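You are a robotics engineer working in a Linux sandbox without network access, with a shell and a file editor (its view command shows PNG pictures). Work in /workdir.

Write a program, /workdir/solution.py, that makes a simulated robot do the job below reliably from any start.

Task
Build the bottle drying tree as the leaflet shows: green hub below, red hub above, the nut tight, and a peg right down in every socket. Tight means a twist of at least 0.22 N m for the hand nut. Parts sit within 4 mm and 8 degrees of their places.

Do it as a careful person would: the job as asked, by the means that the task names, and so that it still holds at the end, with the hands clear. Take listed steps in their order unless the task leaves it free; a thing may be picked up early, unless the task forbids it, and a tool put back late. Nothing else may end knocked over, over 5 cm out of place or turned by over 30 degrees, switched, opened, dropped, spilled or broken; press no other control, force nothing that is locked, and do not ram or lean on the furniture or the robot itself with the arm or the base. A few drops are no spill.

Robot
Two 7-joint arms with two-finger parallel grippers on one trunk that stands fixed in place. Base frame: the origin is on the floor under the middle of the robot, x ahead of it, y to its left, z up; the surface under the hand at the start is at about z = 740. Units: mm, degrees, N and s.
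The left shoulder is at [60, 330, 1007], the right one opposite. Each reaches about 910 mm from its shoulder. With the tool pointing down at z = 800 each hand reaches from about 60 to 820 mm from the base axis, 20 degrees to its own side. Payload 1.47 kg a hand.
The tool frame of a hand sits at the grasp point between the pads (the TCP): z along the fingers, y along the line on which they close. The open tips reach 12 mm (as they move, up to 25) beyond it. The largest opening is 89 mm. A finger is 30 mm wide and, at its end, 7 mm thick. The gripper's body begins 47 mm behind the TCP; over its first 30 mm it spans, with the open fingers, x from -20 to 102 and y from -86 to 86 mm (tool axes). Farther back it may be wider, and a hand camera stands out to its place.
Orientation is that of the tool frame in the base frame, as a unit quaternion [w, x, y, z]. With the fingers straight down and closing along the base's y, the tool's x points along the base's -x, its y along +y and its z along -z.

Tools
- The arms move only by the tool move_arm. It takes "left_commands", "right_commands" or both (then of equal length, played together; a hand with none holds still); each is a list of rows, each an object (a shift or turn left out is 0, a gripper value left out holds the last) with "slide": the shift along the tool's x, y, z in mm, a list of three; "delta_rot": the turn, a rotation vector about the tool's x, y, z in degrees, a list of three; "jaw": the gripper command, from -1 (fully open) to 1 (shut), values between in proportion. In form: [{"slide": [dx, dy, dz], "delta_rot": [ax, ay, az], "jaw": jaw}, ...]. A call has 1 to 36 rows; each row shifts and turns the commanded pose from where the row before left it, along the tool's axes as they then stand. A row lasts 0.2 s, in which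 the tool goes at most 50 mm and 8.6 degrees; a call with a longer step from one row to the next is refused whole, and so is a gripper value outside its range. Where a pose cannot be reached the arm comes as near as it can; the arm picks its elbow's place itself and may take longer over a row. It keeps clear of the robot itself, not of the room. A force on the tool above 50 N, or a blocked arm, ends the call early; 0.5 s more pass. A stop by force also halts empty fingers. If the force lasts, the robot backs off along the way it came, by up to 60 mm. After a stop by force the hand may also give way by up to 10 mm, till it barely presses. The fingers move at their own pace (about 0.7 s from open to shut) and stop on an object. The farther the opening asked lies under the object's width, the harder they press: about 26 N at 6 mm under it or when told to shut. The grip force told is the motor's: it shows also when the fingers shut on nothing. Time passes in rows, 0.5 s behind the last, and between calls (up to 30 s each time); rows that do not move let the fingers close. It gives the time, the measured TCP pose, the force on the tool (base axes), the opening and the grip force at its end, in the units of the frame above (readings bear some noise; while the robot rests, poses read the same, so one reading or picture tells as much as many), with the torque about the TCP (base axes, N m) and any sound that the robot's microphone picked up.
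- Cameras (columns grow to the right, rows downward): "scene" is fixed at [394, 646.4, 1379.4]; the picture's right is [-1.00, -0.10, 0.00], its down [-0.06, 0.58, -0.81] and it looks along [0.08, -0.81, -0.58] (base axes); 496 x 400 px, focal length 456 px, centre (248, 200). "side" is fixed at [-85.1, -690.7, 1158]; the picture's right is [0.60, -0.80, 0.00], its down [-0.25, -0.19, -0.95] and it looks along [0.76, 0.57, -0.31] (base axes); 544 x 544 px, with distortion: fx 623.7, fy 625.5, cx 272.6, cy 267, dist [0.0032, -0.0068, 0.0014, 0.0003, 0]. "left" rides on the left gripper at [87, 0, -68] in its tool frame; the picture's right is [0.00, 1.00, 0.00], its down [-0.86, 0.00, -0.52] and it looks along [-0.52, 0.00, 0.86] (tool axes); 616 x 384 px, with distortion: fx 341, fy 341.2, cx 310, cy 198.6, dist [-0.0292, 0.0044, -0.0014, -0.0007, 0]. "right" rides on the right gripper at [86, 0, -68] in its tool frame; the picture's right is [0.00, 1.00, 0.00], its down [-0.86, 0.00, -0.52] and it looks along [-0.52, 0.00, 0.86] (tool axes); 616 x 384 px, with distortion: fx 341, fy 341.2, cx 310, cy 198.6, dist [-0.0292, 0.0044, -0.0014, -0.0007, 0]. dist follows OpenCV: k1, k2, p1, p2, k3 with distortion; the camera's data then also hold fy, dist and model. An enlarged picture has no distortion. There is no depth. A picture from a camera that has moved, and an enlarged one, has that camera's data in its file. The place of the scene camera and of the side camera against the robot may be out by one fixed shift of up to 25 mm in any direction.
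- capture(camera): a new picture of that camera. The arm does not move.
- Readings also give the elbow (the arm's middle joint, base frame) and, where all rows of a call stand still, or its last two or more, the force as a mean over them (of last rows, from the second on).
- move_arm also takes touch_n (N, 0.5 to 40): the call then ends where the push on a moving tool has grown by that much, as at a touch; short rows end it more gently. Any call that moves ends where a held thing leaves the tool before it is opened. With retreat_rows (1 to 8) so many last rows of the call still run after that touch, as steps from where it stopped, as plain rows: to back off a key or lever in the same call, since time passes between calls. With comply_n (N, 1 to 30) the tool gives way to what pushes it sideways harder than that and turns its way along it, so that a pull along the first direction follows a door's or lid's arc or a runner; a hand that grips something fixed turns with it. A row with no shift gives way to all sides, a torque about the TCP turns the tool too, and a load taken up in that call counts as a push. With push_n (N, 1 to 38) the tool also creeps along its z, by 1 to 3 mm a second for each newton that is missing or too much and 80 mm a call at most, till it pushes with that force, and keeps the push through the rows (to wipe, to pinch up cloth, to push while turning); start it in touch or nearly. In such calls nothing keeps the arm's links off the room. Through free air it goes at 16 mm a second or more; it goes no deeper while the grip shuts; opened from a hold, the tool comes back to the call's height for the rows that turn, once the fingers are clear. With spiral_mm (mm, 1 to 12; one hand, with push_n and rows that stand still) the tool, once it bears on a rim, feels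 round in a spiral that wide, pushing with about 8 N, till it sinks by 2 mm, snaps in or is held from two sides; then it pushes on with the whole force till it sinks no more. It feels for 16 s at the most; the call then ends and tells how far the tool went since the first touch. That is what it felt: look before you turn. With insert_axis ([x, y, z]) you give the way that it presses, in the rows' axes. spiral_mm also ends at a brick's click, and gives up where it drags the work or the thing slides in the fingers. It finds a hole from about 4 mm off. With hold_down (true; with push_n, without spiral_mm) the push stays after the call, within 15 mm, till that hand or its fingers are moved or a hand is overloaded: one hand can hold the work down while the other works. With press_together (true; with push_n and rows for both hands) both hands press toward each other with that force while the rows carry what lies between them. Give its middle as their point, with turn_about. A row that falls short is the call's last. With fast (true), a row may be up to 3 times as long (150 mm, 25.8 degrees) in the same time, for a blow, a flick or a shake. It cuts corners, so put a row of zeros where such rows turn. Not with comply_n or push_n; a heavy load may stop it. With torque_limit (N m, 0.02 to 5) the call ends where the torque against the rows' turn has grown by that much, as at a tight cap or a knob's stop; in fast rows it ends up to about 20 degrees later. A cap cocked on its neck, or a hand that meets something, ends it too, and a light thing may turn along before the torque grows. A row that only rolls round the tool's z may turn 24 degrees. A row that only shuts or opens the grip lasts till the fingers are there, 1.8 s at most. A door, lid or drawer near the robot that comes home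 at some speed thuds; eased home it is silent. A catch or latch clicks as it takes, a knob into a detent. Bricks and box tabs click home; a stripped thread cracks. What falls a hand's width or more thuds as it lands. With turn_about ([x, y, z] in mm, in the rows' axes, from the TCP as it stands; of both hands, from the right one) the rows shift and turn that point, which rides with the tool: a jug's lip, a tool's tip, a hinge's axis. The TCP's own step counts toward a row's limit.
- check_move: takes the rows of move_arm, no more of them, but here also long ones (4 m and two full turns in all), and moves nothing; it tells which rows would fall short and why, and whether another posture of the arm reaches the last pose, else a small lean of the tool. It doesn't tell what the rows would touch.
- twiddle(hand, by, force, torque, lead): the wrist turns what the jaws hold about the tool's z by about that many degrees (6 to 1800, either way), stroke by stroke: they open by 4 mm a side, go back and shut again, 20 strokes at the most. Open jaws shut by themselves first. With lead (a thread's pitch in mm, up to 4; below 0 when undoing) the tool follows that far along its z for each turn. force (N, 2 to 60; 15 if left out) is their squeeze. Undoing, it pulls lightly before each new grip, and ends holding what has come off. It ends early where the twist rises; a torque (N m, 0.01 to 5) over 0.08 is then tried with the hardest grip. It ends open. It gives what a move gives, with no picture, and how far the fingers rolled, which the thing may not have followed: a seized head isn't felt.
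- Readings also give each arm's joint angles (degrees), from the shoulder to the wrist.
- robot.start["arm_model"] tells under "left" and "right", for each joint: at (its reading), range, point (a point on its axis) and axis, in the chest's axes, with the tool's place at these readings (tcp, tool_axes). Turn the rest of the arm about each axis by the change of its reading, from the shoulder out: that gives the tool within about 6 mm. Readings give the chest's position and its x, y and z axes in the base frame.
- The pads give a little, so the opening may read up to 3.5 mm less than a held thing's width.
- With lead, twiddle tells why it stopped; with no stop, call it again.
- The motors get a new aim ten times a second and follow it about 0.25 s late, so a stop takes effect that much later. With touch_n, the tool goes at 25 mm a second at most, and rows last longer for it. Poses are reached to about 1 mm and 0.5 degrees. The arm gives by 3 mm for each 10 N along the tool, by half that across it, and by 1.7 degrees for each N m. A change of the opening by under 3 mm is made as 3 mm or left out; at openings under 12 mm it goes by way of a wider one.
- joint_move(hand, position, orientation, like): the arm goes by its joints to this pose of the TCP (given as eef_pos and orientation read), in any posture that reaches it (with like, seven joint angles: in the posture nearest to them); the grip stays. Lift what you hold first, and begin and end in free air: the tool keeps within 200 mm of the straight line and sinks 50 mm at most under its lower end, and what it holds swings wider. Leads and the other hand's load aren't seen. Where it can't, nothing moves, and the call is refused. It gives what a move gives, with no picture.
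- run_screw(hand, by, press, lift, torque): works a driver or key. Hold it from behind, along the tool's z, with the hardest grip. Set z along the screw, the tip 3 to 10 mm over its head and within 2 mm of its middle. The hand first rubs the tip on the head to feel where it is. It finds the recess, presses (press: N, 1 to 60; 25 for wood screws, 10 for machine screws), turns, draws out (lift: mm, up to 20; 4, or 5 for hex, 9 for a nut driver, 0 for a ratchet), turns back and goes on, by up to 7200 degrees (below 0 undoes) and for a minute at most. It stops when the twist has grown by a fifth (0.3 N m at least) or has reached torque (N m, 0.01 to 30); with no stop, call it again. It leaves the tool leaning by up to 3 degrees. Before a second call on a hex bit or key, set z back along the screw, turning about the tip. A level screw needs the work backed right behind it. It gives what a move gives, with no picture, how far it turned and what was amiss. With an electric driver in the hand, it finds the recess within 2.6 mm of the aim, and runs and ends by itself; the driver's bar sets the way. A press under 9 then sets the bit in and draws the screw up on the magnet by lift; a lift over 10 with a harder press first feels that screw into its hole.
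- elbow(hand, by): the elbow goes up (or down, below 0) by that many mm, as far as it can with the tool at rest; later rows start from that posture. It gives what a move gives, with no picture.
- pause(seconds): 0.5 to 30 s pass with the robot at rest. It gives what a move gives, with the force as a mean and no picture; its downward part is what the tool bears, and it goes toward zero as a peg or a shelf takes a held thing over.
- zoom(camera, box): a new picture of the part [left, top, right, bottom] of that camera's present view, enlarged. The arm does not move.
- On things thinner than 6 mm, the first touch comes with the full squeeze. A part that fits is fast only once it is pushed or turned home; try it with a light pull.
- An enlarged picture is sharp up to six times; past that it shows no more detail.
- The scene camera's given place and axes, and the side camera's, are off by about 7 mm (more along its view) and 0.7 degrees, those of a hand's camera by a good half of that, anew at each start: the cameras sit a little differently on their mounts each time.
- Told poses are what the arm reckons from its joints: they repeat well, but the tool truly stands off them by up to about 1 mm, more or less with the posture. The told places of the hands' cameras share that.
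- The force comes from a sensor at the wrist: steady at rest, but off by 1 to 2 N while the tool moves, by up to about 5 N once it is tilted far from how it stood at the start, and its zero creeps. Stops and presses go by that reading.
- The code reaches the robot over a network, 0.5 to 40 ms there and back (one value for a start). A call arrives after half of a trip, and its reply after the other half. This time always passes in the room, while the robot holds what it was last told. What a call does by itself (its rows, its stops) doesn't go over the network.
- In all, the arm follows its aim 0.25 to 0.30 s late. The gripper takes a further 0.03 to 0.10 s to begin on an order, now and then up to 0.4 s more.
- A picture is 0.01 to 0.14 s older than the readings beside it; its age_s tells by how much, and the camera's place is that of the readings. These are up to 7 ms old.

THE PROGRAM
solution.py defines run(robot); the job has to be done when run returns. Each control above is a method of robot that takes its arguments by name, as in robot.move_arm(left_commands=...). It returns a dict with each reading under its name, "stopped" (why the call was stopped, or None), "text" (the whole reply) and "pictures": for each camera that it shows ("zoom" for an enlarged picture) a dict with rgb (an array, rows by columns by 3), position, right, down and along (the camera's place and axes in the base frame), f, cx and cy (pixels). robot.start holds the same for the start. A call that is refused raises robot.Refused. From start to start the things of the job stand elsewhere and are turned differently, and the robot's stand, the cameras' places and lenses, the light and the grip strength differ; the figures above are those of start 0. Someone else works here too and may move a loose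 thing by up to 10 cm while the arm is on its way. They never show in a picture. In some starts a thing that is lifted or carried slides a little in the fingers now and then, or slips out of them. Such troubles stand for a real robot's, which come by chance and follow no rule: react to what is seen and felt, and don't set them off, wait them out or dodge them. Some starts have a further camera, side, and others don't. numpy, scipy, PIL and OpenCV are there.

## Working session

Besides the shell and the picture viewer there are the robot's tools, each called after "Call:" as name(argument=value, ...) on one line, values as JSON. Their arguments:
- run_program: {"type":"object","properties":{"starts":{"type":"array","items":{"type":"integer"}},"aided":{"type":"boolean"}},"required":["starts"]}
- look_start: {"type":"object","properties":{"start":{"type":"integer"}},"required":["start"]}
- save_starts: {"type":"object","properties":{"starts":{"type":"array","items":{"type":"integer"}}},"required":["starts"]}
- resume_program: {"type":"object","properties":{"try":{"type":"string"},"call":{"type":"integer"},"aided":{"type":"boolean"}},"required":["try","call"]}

Start 0 reads:
time_s: 0.0
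left_eef_pos: [379.7, 95.9, 1074.2]
left_orientation: [-0.001, -0.001, 1.0, 0.001]
left_contact_force: [0.0, 0.0, 0.0]
left_moment: [0.0, 0.0, 0.0]
left_opening: 88.8
left_finger_force: 0.2
left_joint angles: [48.3, -16.2, -10.3, 115.7, -2.9, 80.3, -141.0]
left_elbow: [44.9, 360.0, 1303.1]
right_eef_pos: [421.3, -328.3, 1072.7]
right_orientation: [0.001, 0.0, 1.0, -0.001]
right_contact_force: [0.0, 0.0, 0.0]
right_moment: [0.0, 0.0, 0.0]
right_opening: 88.8
right_finger_force: 0.1
right_joint angles: [66.4, -39.2, -46.8, 120.4, -27.5, 88.9, -152.6]
right_elbow: [32.0, -489.9, 1256.9]
chest position: [0.1, -0.1, 1006.8]
chest axes: [[1.0, 0.0003, 0.0], [-0.0003, 1.0, 0.0], [0.0, 0.0, 1.0]]
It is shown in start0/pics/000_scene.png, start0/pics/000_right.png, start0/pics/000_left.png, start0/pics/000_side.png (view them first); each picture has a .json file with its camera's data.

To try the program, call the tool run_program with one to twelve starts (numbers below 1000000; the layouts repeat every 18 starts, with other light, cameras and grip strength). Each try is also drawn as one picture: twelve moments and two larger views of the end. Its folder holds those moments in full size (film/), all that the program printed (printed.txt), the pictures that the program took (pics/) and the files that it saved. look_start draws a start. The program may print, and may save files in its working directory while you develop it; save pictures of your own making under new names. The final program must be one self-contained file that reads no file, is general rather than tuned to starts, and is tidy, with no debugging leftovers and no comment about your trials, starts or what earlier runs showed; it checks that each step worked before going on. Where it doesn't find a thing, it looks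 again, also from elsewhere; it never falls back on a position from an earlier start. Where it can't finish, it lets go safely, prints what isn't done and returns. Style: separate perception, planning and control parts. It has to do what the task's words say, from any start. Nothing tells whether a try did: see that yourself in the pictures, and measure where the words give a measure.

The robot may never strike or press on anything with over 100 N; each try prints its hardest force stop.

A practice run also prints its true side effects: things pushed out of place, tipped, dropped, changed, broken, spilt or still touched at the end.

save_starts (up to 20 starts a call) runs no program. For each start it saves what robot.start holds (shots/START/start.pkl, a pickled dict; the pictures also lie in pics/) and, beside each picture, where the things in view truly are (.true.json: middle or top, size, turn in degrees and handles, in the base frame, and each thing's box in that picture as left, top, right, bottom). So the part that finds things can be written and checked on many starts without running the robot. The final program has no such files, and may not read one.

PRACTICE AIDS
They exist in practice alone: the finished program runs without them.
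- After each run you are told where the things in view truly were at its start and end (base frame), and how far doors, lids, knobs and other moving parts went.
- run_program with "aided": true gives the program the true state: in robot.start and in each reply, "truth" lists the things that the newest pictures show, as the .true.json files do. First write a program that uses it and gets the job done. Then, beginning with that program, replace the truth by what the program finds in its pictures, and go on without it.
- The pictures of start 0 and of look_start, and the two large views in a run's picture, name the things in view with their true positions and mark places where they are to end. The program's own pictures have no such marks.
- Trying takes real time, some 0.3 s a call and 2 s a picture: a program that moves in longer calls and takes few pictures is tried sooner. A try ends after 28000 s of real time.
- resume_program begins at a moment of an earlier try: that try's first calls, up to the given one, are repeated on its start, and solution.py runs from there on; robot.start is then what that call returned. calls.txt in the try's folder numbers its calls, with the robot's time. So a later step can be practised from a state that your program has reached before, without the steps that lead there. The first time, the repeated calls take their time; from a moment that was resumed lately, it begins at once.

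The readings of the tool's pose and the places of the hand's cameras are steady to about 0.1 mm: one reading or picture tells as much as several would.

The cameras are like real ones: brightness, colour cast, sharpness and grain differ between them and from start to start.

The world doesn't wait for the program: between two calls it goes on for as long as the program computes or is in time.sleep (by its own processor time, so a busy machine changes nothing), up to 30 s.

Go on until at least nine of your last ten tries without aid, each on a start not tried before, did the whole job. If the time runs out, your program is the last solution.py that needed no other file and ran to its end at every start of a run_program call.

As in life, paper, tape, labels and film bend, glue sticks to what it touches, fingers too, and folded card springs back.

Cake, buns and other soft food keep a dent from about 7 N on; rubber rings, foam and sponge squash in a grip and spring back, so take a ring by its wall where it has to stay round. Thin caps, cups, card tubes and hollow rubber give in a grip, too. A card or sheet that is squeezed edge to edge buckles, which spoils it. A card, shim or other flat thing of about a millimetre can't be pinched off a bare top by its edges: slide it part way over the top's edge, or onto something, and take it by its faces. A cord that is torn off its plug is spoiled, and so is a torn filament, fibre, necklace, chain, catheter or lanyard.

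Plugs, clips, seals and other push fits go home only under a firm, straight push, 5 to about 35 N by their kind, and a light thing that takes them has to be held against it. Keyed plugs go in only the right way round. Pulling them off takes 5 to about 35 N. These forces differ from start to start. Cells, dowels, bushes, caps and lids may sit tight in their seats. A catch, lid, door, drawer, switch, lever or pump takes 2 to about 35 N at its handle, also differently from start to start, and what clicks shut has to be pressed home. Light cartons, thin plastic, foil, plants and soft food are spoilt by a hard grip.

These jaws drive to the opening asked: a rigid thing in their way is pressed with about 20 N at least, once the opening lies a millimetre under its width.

```bash
cd /workdir; ls -laR . | head -50; nproc; free -g; python3 -V; python3 -c "import cv2, scipy, numpy; print(cv2.__version__, scipy.__version__, numpy.__version__)"; cat start0/pics/*.json
```

```text
.:
total 16
drwxr-xr-x  4 agent agent 4096 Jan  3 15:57 .
drwxr-xr-x 22 root  root  4096 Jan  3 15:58 ..
drwxr-xr-x  2 agent agent 4096 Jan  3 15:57 pics
drwxr-xr-x  3 agent agent 4096 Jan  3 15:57 start0

./pics:
total 8
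drwxr-xr-x 2 agent agent 4096 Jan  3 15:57 .
drwxr-xr-x 4 agent agent 4096 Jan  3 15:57 ..

./start0:
total 12
drwxr-xr-x 3 agent agent 4096 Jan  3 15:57 .
drwxr-xr-x 4 agent agent 4096 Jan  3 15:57 ..
drwxr-xr-x 2 agent agent 4096 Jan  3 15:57 pics

./start0/pics:
total 1384
drwxr-xr-x 2 agent agent   4096 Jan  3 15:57 .
drwxr-xr-x 3 agent agent   4096 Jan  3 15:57 ..
-rw-r--r-- 1 agent agent    273 Jan  1  1970 000_left.json
-rw-r--r-- 1 agent agent 297228 Jan  1  1970 000_left.png
-rw-r--r-- 1 agent agent    273 Jan  1  1970 000_right.json
-rw-r--r-- 1 agent agent 300768 Jan  1  1970 000_right.png
-rw-r--r-- 1 agent agent    196 Jan  1  1970 000_scene.json
-rw-r--r-- 1 agent agent 335119 Jan  1  1970 000_scene.png
-rw-r--r-- 1 agent agent    275 Jan  1  1970 000_side.json
-rw-r--r-- 1 agent agent 453076 Jan  1  1970 000_side.png
2
               total        used        free      shared  buff/cache   available
Mem:               3           0           3           0           0           3
Swap:              0           0           0
Python 3.13.15
4.12.0 1.16.1 2.3.5
{"position": [292.6, 95.9, 1142.6], "right": [-0.0004, 1.0, -0.0006], "down": [0.8564, 0.0007, 0.5163], "along": [0.5163, -0.0003, -0.8564], "f": 341.0, "cx": 310.0, "cy": 198.6, "fy": 341.2, "dist": [-0.0292, 0.0044, -0.0014, -0.0007, 0], "model": "radial", "age_s": 0.05}{"position": [335.1, -327.0, 1140.6], "right": [0.0004, 1.0, -0.0029], "down": [0.8554, 0.0012, 0.518], "along": [0.518, -0.0028, -0.8554], "f": 341.0, "cx": 310.0, "cy": 198.6, "fy": 341.2, "dist": [-0.0292, 0.0044, -0.0014, -0.0007, 0], "model": "radial", "age_s": 0.017}{"position": [394.0, 646.4, 1379.4], "right": [-0.9953, -0.0972, 0.0], "down": [-0.0564, 0.5781, -0.814], "along": [0.0791, -0.8101, -0.5809], "f": 455.8, "cx": 248.0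, "cy": 200.0, "age_s": 0.036}{"position": [-85.1, -690.7, 1158.0], "right": [0.5992, -0.8006, 0.0], "down": [-0.2501, -0.1872, -0.9499], "along": [0.7605, 0.5692, -0.3124], "f": 623.7, "cx": 272.6, "cy": 267.0, "fy": 625.5, "dist": [0.0032, -0.0068, 0.0014, 0.0003, 0], "model": "radial", "age_s": 0.018}
```

View /workdir/start0/pics/000_scene.png

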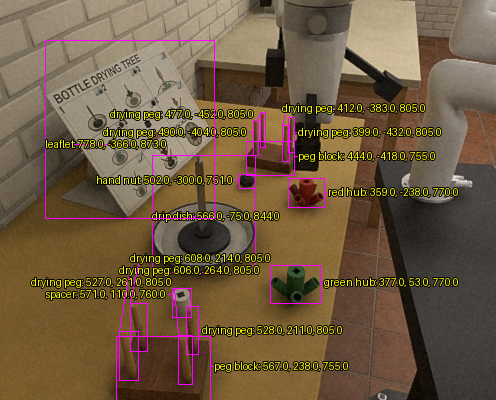

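View /workdir/start0/pics/000_right.png

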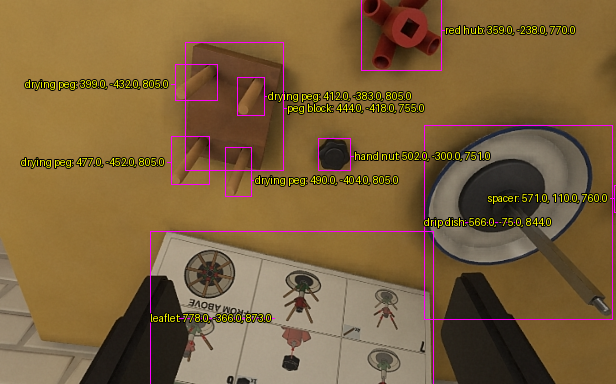

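View /workdir/start0/pics/000_left.png

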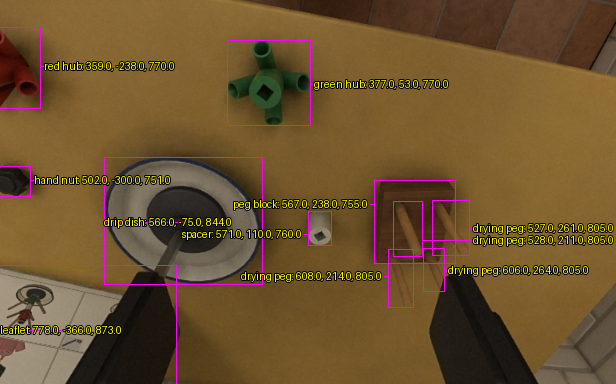

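View /workdir/start0/pics/000_side.png

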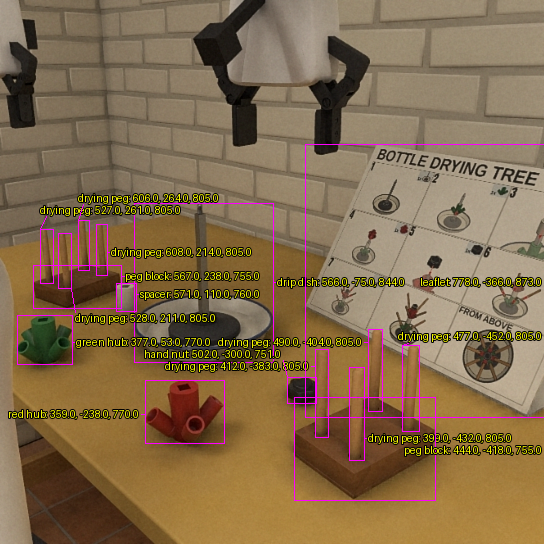

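Call:
save_starts(starts=[0,1,2,3,4,5,6,7,8,9,10,11,12,13,14,15,16,17])

```text
shots/0: start.pkl, pics/000_scene.true.json, pics/000_right.true.json, pics/000_left.true.json, pics/000_side.true.json
shots/1: start.pkl, pics/000_scene.true.json, pics/000_right.true.json, pics/000_left.true.json, pics/000_side.true.json
shots/2: start.pkl, pics/000_scene.true.json, pics/000_right.true.json, pics/000_left.true.json, pics/000_side.true.json
shots/3: start.pkl, pics/000_scene.true.json, pics/000_right.true.json, pics/000_left.true.json, pics/000_side.true.json
shots/4: start.pkl, pics/000_scene.true.json, pics/000_right.true.json, pics/000_left.true.json, pics/000_side.true.json
shots/5: start.pkl, pics/000_scene.true.json, pics/000_right.true.json, pics/000_left.true.json, pics/000_side.true.json
shots/6: start.pkl, pics/000_scene.true.json, pics/000_right.true.json, pics/000_left.true.json, pics/000_side.true.json
shots/7: start.pkl, pics/000_scene.true.json, pics/000_right.true.json, pics/000_left.true.json, pics/000_side.true.json
shots/8: start.pkl, pics/000_scene.true.json, pics/000_right.true.json, pics/000_left.true.json, pics/000_side.true.json
shots/9: start.pkl, pics/000_scene.true.json, pics/000_right.true.json, pics/000_left.true.json, pics/000_side.true.json
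shots/10: start.pkl, pics/000_scene.true.json, pics/000_right.true.json, pics/000_left.true.json, pics/000_side.true.json
shots/11: start.pkl, pics/000_scene.true.json, pics/000_right.true.json, pics/000_left.true.json, pics/000_side.true.json
shots/12: start.pkl, pics/000_scene.true.json, pics/000_right.true.json, pics/000_left.true.json, pics/000_side.true.json
shots/13: start.pkl, pics/000_scene.true.json, pics/000_right.true.json, pics/000_left.true.json, pics/000_side.true.json
shots/14: start.pkl, pics/000_scene.true.json, pics/000_right.true.json, pics/000_left.true.json, pics/000_side.true.json
shots/15: start.pkl, pics/000_scene.true.json, pics/000_right.true.json, pics/000_left.true.json, pics/000_side.true.json
shots/16: start.pkl, pics/000_scene.true.json, pics/000_right.true.json, pics/000_left.true.json, pics/000_side.true.json
shots/17: start.pkl, pics/000_scene.true.json, pics/000_right.true.json, pics/000_left.true.json, pics/000_side.true.json
```

```bash
cd /workdir; ls shots/0 shots/0/pics; python3 -c "
import json
print(json.dumps(json.load(open('shots/0/pics/000_scene.true.json'))))
import pickle
s=pickle.load(open('shots/0/start.pkl','rb'))
for k,v in s.items():
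    if k=='pictures':
        for c,p in v.items(): print(c,{a:(b if a!='rgb' else b.shape) for a,b in p.items()})
    else: print(k,v)
"
```

```text
shots/0:
pics
start.pkl

shots/0/pics:
000_left.json
000_left.png
000_left.true.json
000_right.json
000_right.png
000_right.true.json
000_scene.json
000_scene.png
000_scene.true.json
000_side.json
000_side.png
000_side.true.json
{"time_s": 0.0, "things": [{"name": "drip dish", "centre": [566.0, -75.0, 844.0], "size": [210.0, 210.0, 207.0], "yaw": 75.0, "tilt": 0, "foot_top_z": [740.0, 947.0], "box": [152, 155, 255, 272]}, {"name": "green hub", "centre": [377.0, 53.0, 770.0], "size": [70.0, 70.0, 60.0], "yaw": -39.0, "tilt": 0, "foot_top_z": [740.0, 800.0], "box": [270, 265, 320, 303]}, {"name": "red hub", "centre": [359.0, -238.0, 770.0], "size": [89.0, 89.0, 60.0], "yaw": 151.0, "tilt": 0, "foot_top_z": [740.0, 800.0], "box": [288, 178, 324, 207]}, {"name": "spacer", "centre": [571.0, 110.0, 760.0], "size": [30.0, 30.0, 40.0], "yaw": -149.0, "tilt": 0, "foot_top_z": [740.0, 780.0], "box": [172, 288, 191, 317]}, {"name": "drying peg", "centre": [527.0, 261.0, 805.0], "size": [11.0, 11.0, 120.0], "yaw": -88.0, "tilt": 0, "foot_top_z": [745.0, 865.0], "box": [178, 335, 192, 384]}, {"name": "drying peg", "centre": [606.0, 264.0, 805.0], "size": [11.0, 11.0, 120.0], "yaw": -88.0, "tilt": 0, "foot_top_z": [745.0, 865.0], "box": [119, 331, 138, 380]}, {"name": "drying peg", "centre": [528.0, 211.0, 805.0], "size": [11.0, 11.0, 120.0], "yaw": -88.0, "tilt": 0, "foot_top_z": [745.0, 865.0], "box": [186, 306, 198, 354]}, {"name": "drying peg", "centre": [608.0, 214.0, 805.0], "size": [11.0, 11.0, 120.0], "yaw": -88.0, "tilt": 0, "foot_top_z": [745.0, 865.0], "box": [130, 303, 147, 351]}, {"name": "drying peg", "centre": [412.0, -383.0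, 805.0], "size": [11.0, 11.0, 120.0], "yaw": -105.0, "tilt": 0, "foot_top_z": [745.0, 865.0], "box": [282, 125, 289, 161]}, {"name": "drying peg", "centre": [490.0, -404.0, 805.0], "size": [11.0, 11.0, 120.0], "yaw": -105.0, "tilt": 0, "foot_top_z": [745.0, 865.0], "box": [253, 120, 258, 155]}, {"name": "drying peg", "centre": [399.0, -432.0, 805.0], "size": [11.0, 11.0, 120.0], "yaw": -105.0, "tilt": 0, "foot_top_z": [745.0, 865.0], "box": [288, 117, 294, 152]}, {"name": "drying peg", "centre": [477.0, -452.0, 805.0], "size": [11.0, 11.0, 120.0], "yaw": -105.0, "tilt": 0, "foot_top_z": [745.0, 865.0], "box": [260, 112, 265, 147]}, {"name": "hand nut", "centre": [502.0, -300.0, 751.0], "size": [39.0, 39.0, 23.0], "yaw": 19.0, "tilt": 0, "foot_top_z": [740.0, 763.0], "box": [239, 174, 255, 188]}, {"name": "peg block", "centre": [444.0, -418.0, 755.0], "size": [90.0, 120.0, 30.0], "yaw": -105.0, "tilt": 0, "foot_top_z": [740.0, 770.0], "box": [246, 141, 294, 175]}, {"name": "peg block", "centre": [567.0, 238.0, 755.0], "size": [90.0, 120.0, 30.0], "yaw": -88.0, "tilt": 0, "foot_top_z": [740.0, 770.0], "box": [116, 336, 210, 400]}, {"name": "leaflet", "centre": [778.0, -366.0, 873.0], "size": [420.0, 193.0, 265.0], "yaw": -108.0, "tilt": 0, "foot_top_z": [740.0, 1005.0], "box": [45, 40, 214, 218]}]}
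stopped None
text time_s: 0.0
left_eef_pos: [379.7, 95.9, 1074.2]
left_orientation: [-0.001, -0.001, 1.0, 0.001]
left_contact_force: [0.0, 0.0, 0.0]
left_moment: [0.0, 0.0, 0.0]
left_opening: 88.8
left_finger_force: 0.2
left_joint angles: [48.3, -16.2, -10.3, 115.7, -2.9, 80.3, -141.0]
left_elbow: [44.9, 360.0, 1303.1]
right_eef_pos: [421.3, -328.3, 1072.7]
right_orientation: [0.001, 0.0, 1.0, -0.001]
right_contact_force: [0.0, 0.0, 0.0]
right_moment: [0.0, 0.0, 0.0]
right_opening: 88.8
right_finger_force: 0.1
right_joint angles: [66.4, -39.2, -46.8, 120.4, -27.5, 88.9, -152.6]
right_elbow: [32.0, -489.9, 1256.9]
chest position: [0.1, -0.1, 1006.8]
chest axes: [[1.0, 0.0003, 0.0], [-0.0003, 1.0, 0.0], [0.0, 0.0, 1.0]]
time_s 0.0
left_eef_pos [379.7, 95.9, 1074.2]
left_orientation [-0.001, -0.001, 1.0, 0.001]
left_contact_force [0.0, 0.0, 0.0]
left_moment [0.0, 0.0, 0.0]
left_opening 88.8
left_finger_force 0.2
left_joint angles [48.3, -16.2, -10.3, 115.7, -2.9, 80.3, -141.0]
left_elbow [44.9, 360.0, 1303.1]
right_eef_pos [421.3, -328.3, 1072.7]
right_orientation [0.001, 0.0, 1.0, -0.001]
right_contact_force [0.0, 0.0, 0.0]
right_moment [0.0, 0.0, 0.0]
right_opening 88.8
right_finger_force 0.1
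right_joint angles [66.4, -39.2, -46.8, 120.4, -27.5, 88.9, -152.6]
right_elbow [32.0, -489.9, 1256.9]
chest position [0.1, -0.1, 1006.8]
chest axes [[1.0, 0.0003, 0.0], [-0.0003, 1.0, 0.0], [0.0, 0.0, 1.0]]
scene {'position': array([ 394. ,  646.4, 1379.4]), 'right': array([-0.9953, -0.0972,  0.    ]), 'down': array([-0.0564,  0.5781, -0.814 ]), 'along': array([ 0.0791, -0.8101, -0.5809]), 'f': 455.8, 'cx': 248.0, 'cy': 200.0, 'age_s': 0.036, 'rgb': (400, 496, 3)}
right {'position': array([ 335.1, -327. , 1140.6]), 'right': array([ 4.0e-04,  1.0e+00, -2.9e-03]), 'down': array([0.8554, 0.0012, 0.518 ]), 'along': array([ 0.518 , -0.0028, -0.8554]), 'f': 341.0, 'cx': 310.0, 'cy': 198.6, 'fy': 341.2, 'dist': array([-0.0292,  0.0044, -0.0014, -0.0007,  0.    ]), 'model': 'radial', 'age_s': 0.017, 'rgb': (384, 616, 3)}
left {'position': array([ 292.6,   95.9, 1142.6]), 'right': array([-4.e-04,  1.e+00, -6.e-04]), 'down': array([8.564e-01, 7.000e-04, 5.163e-01]), 'along': array([ 5.163e-01, -3.000e-04, -8.564e-01]), 'f': 341.0, 'cx': 310.0, 'cy': 198.6, 'fy': 341.2, 'dist': array([-0.0292,  0.0044, -0.0014, -0.0007,  0.    ]), 'model': 'radial', 'age_s': 0.05, 'rgb': (384, 616, 3)}
side {'position': array([ -85.1, -690.7, 1158. ]), 'right': array([ 0.5992, -0.8006,  0.    ]), 'down': array([-0.2501, -0.1872, -0.9499]), 'along': array([ 0.7605,  0.5692, -0.3124]), 'f': 623.7, 'cx': 272.6, 'cy': 267.0, 'fy': 625.5, 'dist': array([ 0.0032, -0.0068,  0.0014,  0.0003,  0.    ]), 'model': 'radial', 'age_s': 0.018, 'rgb': (544, 544, 3)}
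arm_model {'left': {'at': [48.32, -16.24, -10.3, 115.75, -2.93, 80.34, -141.03], 'range': [[-175.0, 175.0], [-116.0, 118.0], [-175.0, 175.0], [-3.0, 181.0], [-175.0, 175.0], [-95.0, 178.0], [-175.0, 175.0]], 'point': [[60.0, 330.0, 0.0], [60.0, 330.0, 0.0], [5.5, 391.2, 281.3], [45.5, 360.4, 295.8], [320.8, 143.2, 314.1], [320.8, 143.2, 314.1], [379.9, 95.6, 217.0]], 'axis': [[0.0, 0.0, -1.0], [0.7468, 0.665, 0.0], [0.186, -0.2088, -0.9601], [0.6206, 0.7825, -0.05], [-0.7669, 0.619, 0.1692], [0.6281, 0.7781, 0.0003], [0.001, -0.0012, 1.0]], 'slides': [False, False, False, False, False, False, False], 'tcp': [379.7, 95.8, 67.2], 'tool_axes': [[-1.0, -0.001, 0.001], [-0.001, 1.0, 0.0012], [-0.001, 0.0012, -1.0]]}, 'right': {'at': [66.38, -39.23, -46.78, 120.36, -27.53, 88.95, -152.59], 'range': [[-175.0, 175.0], [-116.0, 118.0], [-175.0, 175.0], [-3.0, 181.0], [-175.0, 175.0], [-95.0, 178.0], [-175.0, 175.0]], 'point': [[60.0, -330.0, 0.0], [60.0, -330.0, 0.0], [-14.2, -499.8, 227.0], [32.0, -489.6, 249.7], [353.5, -363.1, 312.3], [353.5, -363.1, 312.3], [421.1, -328.2, 215.4]], 'axis': [[0.0, 0.0, 1.0], [-0.9162, 0.4006, 0.0], [-0.2534, -0.5794, 0.7746], [-0.4012, 0.7916, 0.4609], [0.8876, 0.4603, -0.0179], [-0.4604, 0.8877, -0.0014], [0.0011, -0.001, -1.0]], 'slides': [False, False, False, False, False, False, False], 'tcp': [421.2, -328.3, 65.6], 'tool_axes': [[-1.0, -0.0001, -0.0011], [-0.0001, 1.0, -0.001], [0.0011, -0.001, -1.0]]}}
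```

```bash
cd /workdir; cat > /tmp/summ.py <<'E'
import json,glob,pickle,numpy as np
for i in range(18):
    th={}
    for f in glob.glob(f'shots/{i}/pics/*.true.json'):
        for t in json.load(open(f))['things']:
            th[(t['name'],tuple(t['centre']))]=t
    s=pickle.load(open(f'shots/{i}/start.pkl','rb'))
    print('---',i,list(s['pictures']),s['left_eef_pos'],s['right_eef_pos'],s['chest position'], s['pictures']['scene']['position'])
    for k,t in sorted(th.items()):
        if t['name']!='drying peg': print('  ',t['name'],t['centre'],t['size'],t['yaw'],t['foot_top_z'])
    print('   pegs',[(t['centre'],t['size']) for k,t in th.items() if t['name']=='drying peg'][:1],len([1 for k in th if k[0]=='drying peg']))
E
python3 /tmp/summ.py
python3 -c "
from PIL import Image
for c in ['scene','left','right']:
    ims=[Image.open(f'shots/{i}/pics/000_{c}.png') for i in range(18)]
    w,h=max(i.size[0] for i in ims),max(i.size[1] for i in ims)
    M=Image.new('RGB',(w*4,h*5))
    for i,m in enumerate(ims): M.paste(m,((i%4)*w,(i//4)*h))
    M.save(f'/tmp/m_{c}.png')
"
```

```text
--- 0 ['scene', 'right', 'left', 'side'] [379.7, 95.9, 1074.2] [421.3, -328.3, 1072.7] [0.1, -0.1, 1006.8] [ 394.   646.4 1379.4]
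   drip dish [566.0, -75.0, 844.0] [210.0, 210.0, 207.0] 75.0 [740.0, 947.0]
   green hub [377.0, 53.0, 770.0] [70.0, 70.0, 60.0] -39.0 [740.0, 800.0]
   hand nut [502.0, -300.0, 751.0] [39.0, 39.0, 23.0] 19.0 [740.0, 763.0]
   leaflet [778.0, -366.0, 873.0] [420.0, 193.0, 265.0] -108.0 [740.0, 1005.0]
   peg block [444.0, -418.0, 755.0] [90.0, 120.0, 30.0] -105.0 [740.0, 770.0]
   peg block [567.0, 238.0, 755.0] [90.0, 120.0, 30.0] -88.0 [740.0, 770.0]
   red hub [359.0, -238.0, 770.0] [89.0, 89.0, 60.0] 151.0 [740.0, 800.0]
   spacer [571.0, 110.0, 760.0] [30.0, 30.0, 40.0] -149.0 [740.0, 780.0]
   pegs [([527.0, 261.0, 805.0], [11.0, 11.0, 120.0])] 8
--- 1 ['scene', 'right', 'left', 'side'] [444.0, 130.3, 1061.2] [418.9, -196.2, 1041.0] [0.1, 0.1, 1007.0] [ 706.6  579.7 1467. ]
   drip dish [450.0, -20.0, 844.0] [210.0, 210.0, 207.0] -174.0 [740.0, 947.0]
   green hub [399.0, 290.0, 770.0] [70.0, 70.0, 60.0] -149.0 [740.0, 800.0]
   hand nut [473.0, -214.0, 751.0] [39.0, 39.0, 23.0] -85.0 [740.0, 763.0]
   leaflet [713.0, -356.0, 873.0] [420.0, 193.0, 265.0] -113.0 [740.0, 1005.0]
   peg block [464.0, -347.0, 755.0] [90.0, 120.0, 30.0] -136.0 [740.0, 770.0]
   peg block [520.0, 194.0, 755.0] [90.0, 120.0, 30.0] -83.0 [740.0, 770.0]
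   red hub [309.0, -245.0, 770.0] [89.0, 89.0, 60.0] -4.0 [740.0, 800.0]
   spacer [675.0, 243.0, 760.0] [30.0, 30.0, 40.0] 136.0 [740.0, 780.0]
   pegs [([477.0, 214.0, 805.0], [11.0, 11.0, 120.0])] 8
--- 2 ['scene', 'right', 'left', 'side'] [385.2, 256.6, 1067.5] [437.3, -152.3, 990.9] [-0.0, 0.1, 1007.1] [ 541.6 -656.3 1497.8]
   drip dish [619.0, 53.0, 844.0] [210.0, 210.0, 207.0] -80.0 [740.0, 947.0]
   green hub [443.0, 202.0, 770.0] [70.0, 70.0, 60.0] -20.0 [740.0, 800.0]
   hand nut [777.0, -139.0, 751.0] [39.0, 39.0, 23.0] -145.0 [740.0, 763.0]
   peg block [471.0, 368.0, 755.0] [90.0, 120.0, 30.0] -60.0 [740.0, 770.0]
   peg block [569.0, -287.0, 755.0] [90.0, 120.0, 30.0] -82.0 [740.0, 770.0]
   red hub [519.0, -156.0, 770.0] [89.0, 89.0, 60.0] -98.0 [740.0, 800.0]
   spacer [653.0, 360.0, 760.0] [30.0, 30.0, 40.0] -88.0 [740.0, 780.0]
   pegs [([424.0, 369.0, 805.0], [11.0, 11.0, 120.0])] 8
--- 3 ['scene', 'right', 'left', 'side'] [413.9, 205.9, 1046.5] [464.9, -171.2, 997.8] [0.1, 0.1, 1007.1] [ 698.8 -599.3 1566.4]
   drip dish [600.0, 21.0, 844.0] [210.0, 210.0, 207.0] -91.0 [740.0, 947.0]
   green hub [438.0, 209.0, 770.0] [70.0, 70.0, 60.0] -49.0 [740.0, 800.0]
   hand nut [667.0, -131.0, 751.0] [39.0, 39.0, 23.0] -11.0 [740.0, 763.0]
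   leaflet [870.0, -212.0, 873.0] [420.0, 193.0, 265.0] -88.0 [740.0, 1005.0]
   peg block [522.0, 327.0, 755.0] [90.0, 120.0, 30.0] -103.0 [740.0, 770.0]
   peg block [621.0, -338.0, 755.0] [90.0, 120.0, 30.0] -99.0 [740.0, 770.0]
   red hub [530.0, -159.0, 770.0] [89.0, 89.0, 60.0] -3.0 [740.0, 800.0]
   spacer [730.0, 233.0, 760.0] [30.0, 30.0, 40.0] -165.0 [740.0, 780.0]
   pegs [([488.0, 360.0, 805.0], [11.0, 11.0, 120.0])] 8
--- 4 ['scene', 'right', 'left', 'side'] [322.0, 632.5, 1053.4] [473.7, -639.4, 1027.1] [0.0, 0.0, 1007.0] [ 233.  -676.7 1720.2]
   drip dish [651.0, 77.0, 844.0] [210.0, 210.0, 207.0] 1.0 [740.0, 947.0]
   green hub [468.0, 130.0, 770.0] [70.0, 70.0, 60.0] 17.0 [740.0, 800.0]
   hand nut [656.0, -92.0, 751.0] [39.0, 39.0, 23.0] 123.0 [740.0, 763.0]
   red hub [562.0, -161.0, 770.0] [89.0, 89.0, 60.0] 3.0 [740.0, 800.0]
   spacer [587.0, 248.0, 760.0] [30.0, 30.0, 40.0] 103.0 [740.0, 780.0]
   pegs [([576.0, 379.0, 805.0], [11.0, 11.0, 120.0])] 8
--- 5 ['scene', 'right', 'left', 'side'] [388.1, 50.6, 1099.7] [510.3, -374.0, 1009.6] [-0.1, 0.2, 1007.1] [  -36.5 -1053.2  2237.6]
   drip dish [595.0, -83.0, 844.0] [210.0, 210.0, 207.0] 31.0 [740.0, 947.0]
   green hub [393.0, 35.0, 770.0] [70.0, 70.0, 60.0] -40.0 [740.0, 800.0]
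   hand nut [581.0, -334.0, 751.0] [39.0, 39.0, 23.0] 119.0 [740.0, 763.0]
   leaflet [881.0, -389.0, 873.0] [420.0, 193.0, 265.0] -90.0 [740.0, 1005.0]
   peg block [581.0, -511.0, 755.0] [90.0, 120.0, 30.0] -110.0 [740.0, 770.0]
   peg block [615.0, 158.0, 755.0] [90.0, 120.0, 30.0] -99.0 [740.0, 770.0]
   red hub [474.0, -302.0, 770.0] [89.0, 89.0, 60.0] 76.0 [740.0, 800.0]
   spacer [443.0, 212.0, 760.0] [30.0, 30.0, 40.0] 66.0 [740.0, 780.0]
   pegs [([580.0, 189.0, 805.0], [11.0, 11.0, 120.0])] 8
--- 6 ['scene', 'right', 'left', 'side'] [481.5, 380.1, 1073.9] [483.2, -92.1, 1070.2] [0.2, 0.0, 1007.0] [ 704.4  666.3 1610.2]
   drip dish [579.0, 158.0, 844.0] [210.0, 210.0, 207.0] -167.0 [740.0, 947.0]
   green hub [427.0, 350.0, 770.0] [70.0, 70.0, 60.0] -157.0 [740.0, 800.0]
   hand nut [641.0, 2.0, 751.0] [39.0, 39.0, 23.0] 44.0 [740.0, 763.0]
   peg block [662.0, 430.0, 755.0] [90.0, 120.0, 30.0] -67.0 [740.0, 770.0]
   peg block [669.0, -233.0, 755.0] [90.0, 120.0, 30.0] -85.0 [740.0, 770.0]
   red hub [551.0, -102.0, 770.0] [89.0, 89.0, 60.0] 72.0 [740.0, 800.0]
   spacer [435.0, 440.0, 760.0] [30.0, 30.0, 40.0] -56.0 [740.0, 780.0]
   pegs [([615.0, 438.0, 805.0], [11.0, 11.0, 120.0])] 8
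--- 7 ['scene', 'right', 'left', 'side'] [434.7, 158.3, 1040.6] [408.4, -217.3, 1085.1] [-0.0, -0.0, 1007.0] [ 935.2  456.8 1426.7]
   drip dish [381.0, 20.0, 844.0] [210.0, 210.0, 207.0] 88.0 [740.0, 947.0]
   green hub [422.0, 256.0, 770.0] [70.0, 70.0, 60.0] -131.0 [740.0, 800.0]
   hand nut [544.0, -267.0, 751.0] [39.0, 39.0, 23.0] 155.0 [740.0, 763.0]
   leaflet [748.0, -370.0, 873.0] [420.0, 193.0, 265.0] -110.0 [740.0, 1005.0]
   peg block [510.0, -422.0, 755.0] [90.0, 120.0, 30.0] -87.0 [740.0, 770.0]
   peg block [567.0, 235.0, 755.0] [90.0, 120.0, 30.0] -79.0 [740.0, 770.0]
   red hub [434.0, -247.0, 770.0] [89.0, 89.0, 60.0] -156.0 [740.0, 800.0]
   spacer [608.0, -24.0, 760.0] [30.0, 30.0, 40.0] 108.0 [740.0, 780.0]
   pegs [([523.0, 252.0, 805.0], [11.0, 11.0, 120.0])] 8
--- 8 ['scene', 'right', 'left', 'side'] [445.1, 361.8, 1043.9] [462.2, 16.9, 1099.4] [-0.1, 0.1, 1007.1] [ 179.5 -818.2 1532.2]
   drip dish [439.0, 192.0, 844.0] [210.0, 210.0, 207.0] 100.0 [740.0, 947.0]
   green hub [296.0, 438.0, 770.0] [70.0, 70.0, 60.0] 102.0 [740.0, 800.0]
   hand nut [591.0, 55.0, 751.0] [39.0, 39.0, 23.0] 161.0 [740.0, 763.0]
   peg block [509.0, 546.0, 755.0] [90.0, 120.0, 30.0] -84.0 [740.0, 770.0]
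   peg block [550.0, -160.0, 755.0] [90.0, 120.0, 30.0] -87.0 [740.0, 770.0]
   red hub [437.0, -47.0, 770.0] [89.0, 89.0, 60.0] -77.0 [740.0, 800.0]
   spacer [530.0, 386.0, 760.0] [30.0, 30.0, 40.0] 11.0 [740.0, 780.0]
   pegs [([467.0, 567.0, 805.0], [11.0, 11.0, 120.0])] 8
--- 9 ['scene', 'right', 'left', 'side'] [478.4, 208.8, 993.9] [517.1, -255.1, 997.5] [0.0, 0.0, 1007.0] [1090.5 -601.6 1496.2]
   drip dish [639.0, 80.0, 844.0] [210.0, 210.0, 207.0] -94.0 [740.0, 947.0]
   green hub [421.0, -108.0, 770.0] [70.0, 70.0, 60.0] 22.0 [740.0, 800.0]
   hand nut [747.0, -260.0, 751.0] [39.0, 39.0, 23.0] 177.0 [740.0, 763.0]
   peg block [417.0, 249.0, 755.0] [90.0, 120.0, 30.0] -59.0 [740.0, 770.0]
   peg block [645.0, -437.0, 755.0] [90.0, 120.0, 30.0] -88.0 [740.0, 770.0]
   red hub [537.0, -300.0, 770.0] [89.0, 89.0, 60.0] -16.0 [740.0, 800.0]
   spacer [539.0, 412.0, 760.0] [30.0, 30.0, 40.0] -153.0 [740.0, 780.0]
   pegs [([370.0, 250.0, 805.0], [11.0, 11.0, 120.0])] 8
--- 10 ['scene', 'right', 'left', 'side'] [348.1, 608.4, 1038.0] [442.8, -134.9, 999.8] [0.1, 0.0, 1006.9] [ 598.   893.1 1455.3]
   drip dish [550.0, -38.0, 844.0] [210.0, 210.0, 207.0] -17.0 [740.0, 947.0]
   green hub [494.0, 240.0, 770.0] [70.0, 70.0, 60.0] 34.0 [740.0, 800.0]
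   hand nut [588.0, -238.0, 751.0] [39.0, 39.0, 23.0] -111.0 [740.0, 763.0]
   leaflet [776.0, -216.0, 873.0] [420.0, 193.0, 265.0] -113.0 [740.0, 1005.0]
   peg block [471.0, -371.0, 755.0] [90.0, 120.0, 30.0] -81.0 [740.0, 770.0]
   peg block [558.0, 366.0, 755.0] [90.0, 120.0, 30.0] -80.0 [740.0, 770.0]
   red hub [369.0, -199.0, 770.0] [89.0, 89.0, 60.0] 42.0 [740.0, 800.0]
   spacer [724.0, 379.0, 760.0] [30.0, 30.0, 40.0] 132.0 [740.0, 780.0]
   pegs [([515.0, 384.0, 805.0], [11.0, 11.0, 120.0])] 8
--- 11 ['scene', 'right', 'left', 'side'] [372.1, 122.8, 1076.0] [351.1, -605.7, 1019.6] [-0.0, 0.1, 1006.8] [ 439.1 -698.1 1667.3]
   drip dish [571.0, -35.0, 844.0] [210.0, 210.0, 207.0] -73.0 [740.0, 947.0]
   green hub [395.0, 135.0, 770.0] [70.0, 70.0, 60.0] 71.0 [740.0, 800.0]
   hand nut [710.0, -211.0, 751.0] [39.0, 39.0, 23.0] 109.0 [740.0, 763.0]
   peg block [418.0, 287.0, 755.0] [90.0, 120.0, 30.0] -57.0 [740.0, 770.0]
   red hub [457.0, -322.0, 770.0] [89.0, 89.0, 60.0] 80.0 [740.0, 800.0]
   spacer [607.0, 280.0, 760.0] [30.0, 30.0, 40.0] -32.0 [740.0, 780.0]
   pegs [([371.0, 287.0, 805.0], [11.0, 11.0, 120.0])] 8
--- 12 ['scene', 'right', 'left', 'side'] [454.7, 85.8, 1019.1] [544.5, -325.1, 995.2] [0.0, 0.1, 1007.1] [ 763.6  507.  1515.4]
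   drip dish [515.0, -74.0, 844.0] [210.0, 210.0, 207.0] -99.0 [740.0, 947.0]
   green hub [437.0, 136.0, 770.0] [70.0, 70.0, 60.0] -127.0 [740.0, 800.0]
   hand nut [514.0, -250.0, 751.0] [39.0, 39.0, 23.0] -130.0 [740.0, 763.0]
   leaflet [645.0, -452.0, 873.0] [420.0, 193.0, 265.0] -93.0 [740.0, 1005.0]
   peg block [417.0, -437.0, 755.0] [90.0, 120.0, 30.0] -108.0 [740.0, 770.0]
   peg block [502.0, 275.0, 755.0] [90.0, 120.0, 30.0] -62.0 [740.0, 770.0]
   red hub [378.0, -252.0, 770.0] [89.0, 89.0, 60.0] -142.0 [740.0, 800.0]
   spacer [562.0, 101.0, 760.0] [30.0, 30.0, 40.0] -152.0 [740.0, 780.0]
   pegs [([455.0, 278.0, 805.0], [11.0, 11.0, 120.0])] 8
--- 13 ['scene', 'right', 'left', 'side'] [447.5, 117.9, 1022.5] [404.1, -225.6, 1053.8] [-0.1, -0.1, 1006.9] [ -149.7 -1295.   1917.6]
   drip dish [598.0, -148.0, 844.0] [210.0, 210.0, 207.0] -93.0 [740.0, 947.0]
   green hub [554.0, 98.0, 770.0] [70.0, 70.0, 60.0] 165.0 [740.0, 800.0]
   hand nut [581.0, -361.0, 751.0] [39.0, 39.0, 23.0] 7.0 [740.0, 763.0]
   peg block [461.0, -508.0, 755.0] [90.0, 120.0, 30.0] -65.0 [740.0, 770.0]
   peg block [724.0, 127.0, 755.0] [90.0, 120.0, 30.0] -90.0 [740.0, 770.0]
   red hub [416.0, -328.0, 770.0] [89.0, 89.0, 60.0] 141.0 [740.0, 800.0]
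   spacer [604.0, 322.0, 760.0] [30.0, 30.0, 40.0] -109.0 [740.0, 780.0]
   pegs [([684.0, 152.0, 805.0], [11.0, 11.0, 120.0])] 8
--- 14 ['scene', 'right', 'left', 'side'] [286.6, 660.6, 1004.1] [405.3, -532.4, 1079.9] [-0.1, 0.2, 1007.0] [ 391.4 -750.  2063. ]
   drip dish [523.0, 132.0, 844.0] [210.0, 210.0, 207.0] -78.0 [740.0, 947.0]
   green hub [337.0, 170.0, 770.0] [70.0, 70.0, 60.0] -177.0 [740.0, 800.0]
   hand nut [691.0, -82.0, 751.0] [39.0, 39.0, 23.0] -89.0 [740.0, 763.0]
   peg block [512.0, 464.0, 755.0] [90.0, 120.0, 30.0] -54.0 [740.0, 770.0]
   red hub [429.0, -61.0, 770.0] [89.0, 89.0, 60.0] 14.0 [740.0, 800.0]
   spacer [430.0, 293.0, 760.0] [30.0, 30.0, 40.0] 4.0 [740.0, 780.0]
   pegs [([465.0, 461.0, 805.0], [11.0, 11.0, 120.0])] 8
--- 15 ['scene', 'right', 'left', 'side'] [305.4, 646.2, 1043.7] [438.2, -149.3, 1042.5] [-0.2, -0.1, 1007.1] [ 649.7  973.3 1444.6]
   drip dish [510.0, 57.0, 844.0] [210.0, 210.0, 207.0] -119.0 [740.0, 947.0]
   green hub [434.0, 351.0, 770.0] [70.0, 70.0, 60.0] -177.0 [740.0, 800.0]
   hand nut [521.0, -143.0, 751.0] [39.0, 39.0, 23.0] -25.0 [740.0, 763.0]
   peg block [618.0, -256.0, 755.0] [90.0, 120.0, 30.0] -106.0 [740.0, 770.0]
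   red hub [420.0, -196.0, 770.0] [89.0, 89.0, 60.0] -170.0 [740.0, 800.0]
   spacer [535.0, 522.0, 760.0] [30.0, 30.0, 40.0] 102.0 [740.0, 780.0]
   pegs [([569.0, 335.0, 805.0], [11.0, 11.0, 120.0])] 8
--- 16 ['scene', 'right', 'left', 'side'] [421.2, 192.4, 1084.7] [336.4, -619.7, 1051.0] [-0.2, -0.2, 1007.2] [ 872.1 -734.9 1557.6]
   drip dish [600.0, -30.0, 844.0] [210.0, 210.0, 207.0] -89.0 [740.0, 947.0]
   green hub [610.0, 170.0, 770.0] [70.0, 70.0, 60.0] 124.0 [740.0, 800.0]
   hand nut [638.0, -220.0, 751.0] [39.0, 39.0, 23.0] 62.0 [740.0, 763.0]
   red hub [460.0, -255.0, 770.0] [89.0, 89.0, 60.0] -105.0 [740.0, 800.0]
   spacer [497.0, 218.0, 760.0] [30.0, 30.0, 40.0] 79.0 [740.0, 780.0]
   pegs [([732.0, 242.0, 805.0], [11.0, 11.0, 120.0])] 8
--- 17 ['scene', 'right', 'left', 'side'] [453.0, 93.0, 1027.6] [536.9, -272.4, 1014.5] [0.1, -0.1, 1007.0] [ 100.   633.3 1370.3]
   drip dish [464.0, -51.0, 844.0] [210.0, 210.0, 207.0] 18.0 [740.0, 947.0]
   green hub [413.0, 157.0, 770.0] [70.0, 70.0, 60.0] -44.0 [740.0, 800.0]
   hand nut [542.0, -237.0, 751.0] [39.0, 39.0, 23.0] -76.0 [740.0, 763.0]
   leaflet [764.0, -216.0, 873.0] [420.0, 193.0, 265.0] -103.0 [740.0, 1005.0]
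   peg block [425.0, -451.0, 755.0] [90.0, 120.0, 30.0] -66.0 [740.0, 770.0]
   peg block [464.0, 292.0, 755.0] [90.0, 120.0, 30.0] -89.0 [740.0, 770.0]
   red hub [413.0, -269.0, 770.0] [89.0, 89.0, 60.0] -75.0 [740.0, 800.0]
   spacer [505.0, 166.0, 760.0] [30.0, 30.0, 40.0] -25.0 [740.0, 780.0]
   pegs [([424.0, 317.0, 805.0], [11.0, 11.0, 120.0])] 8
```

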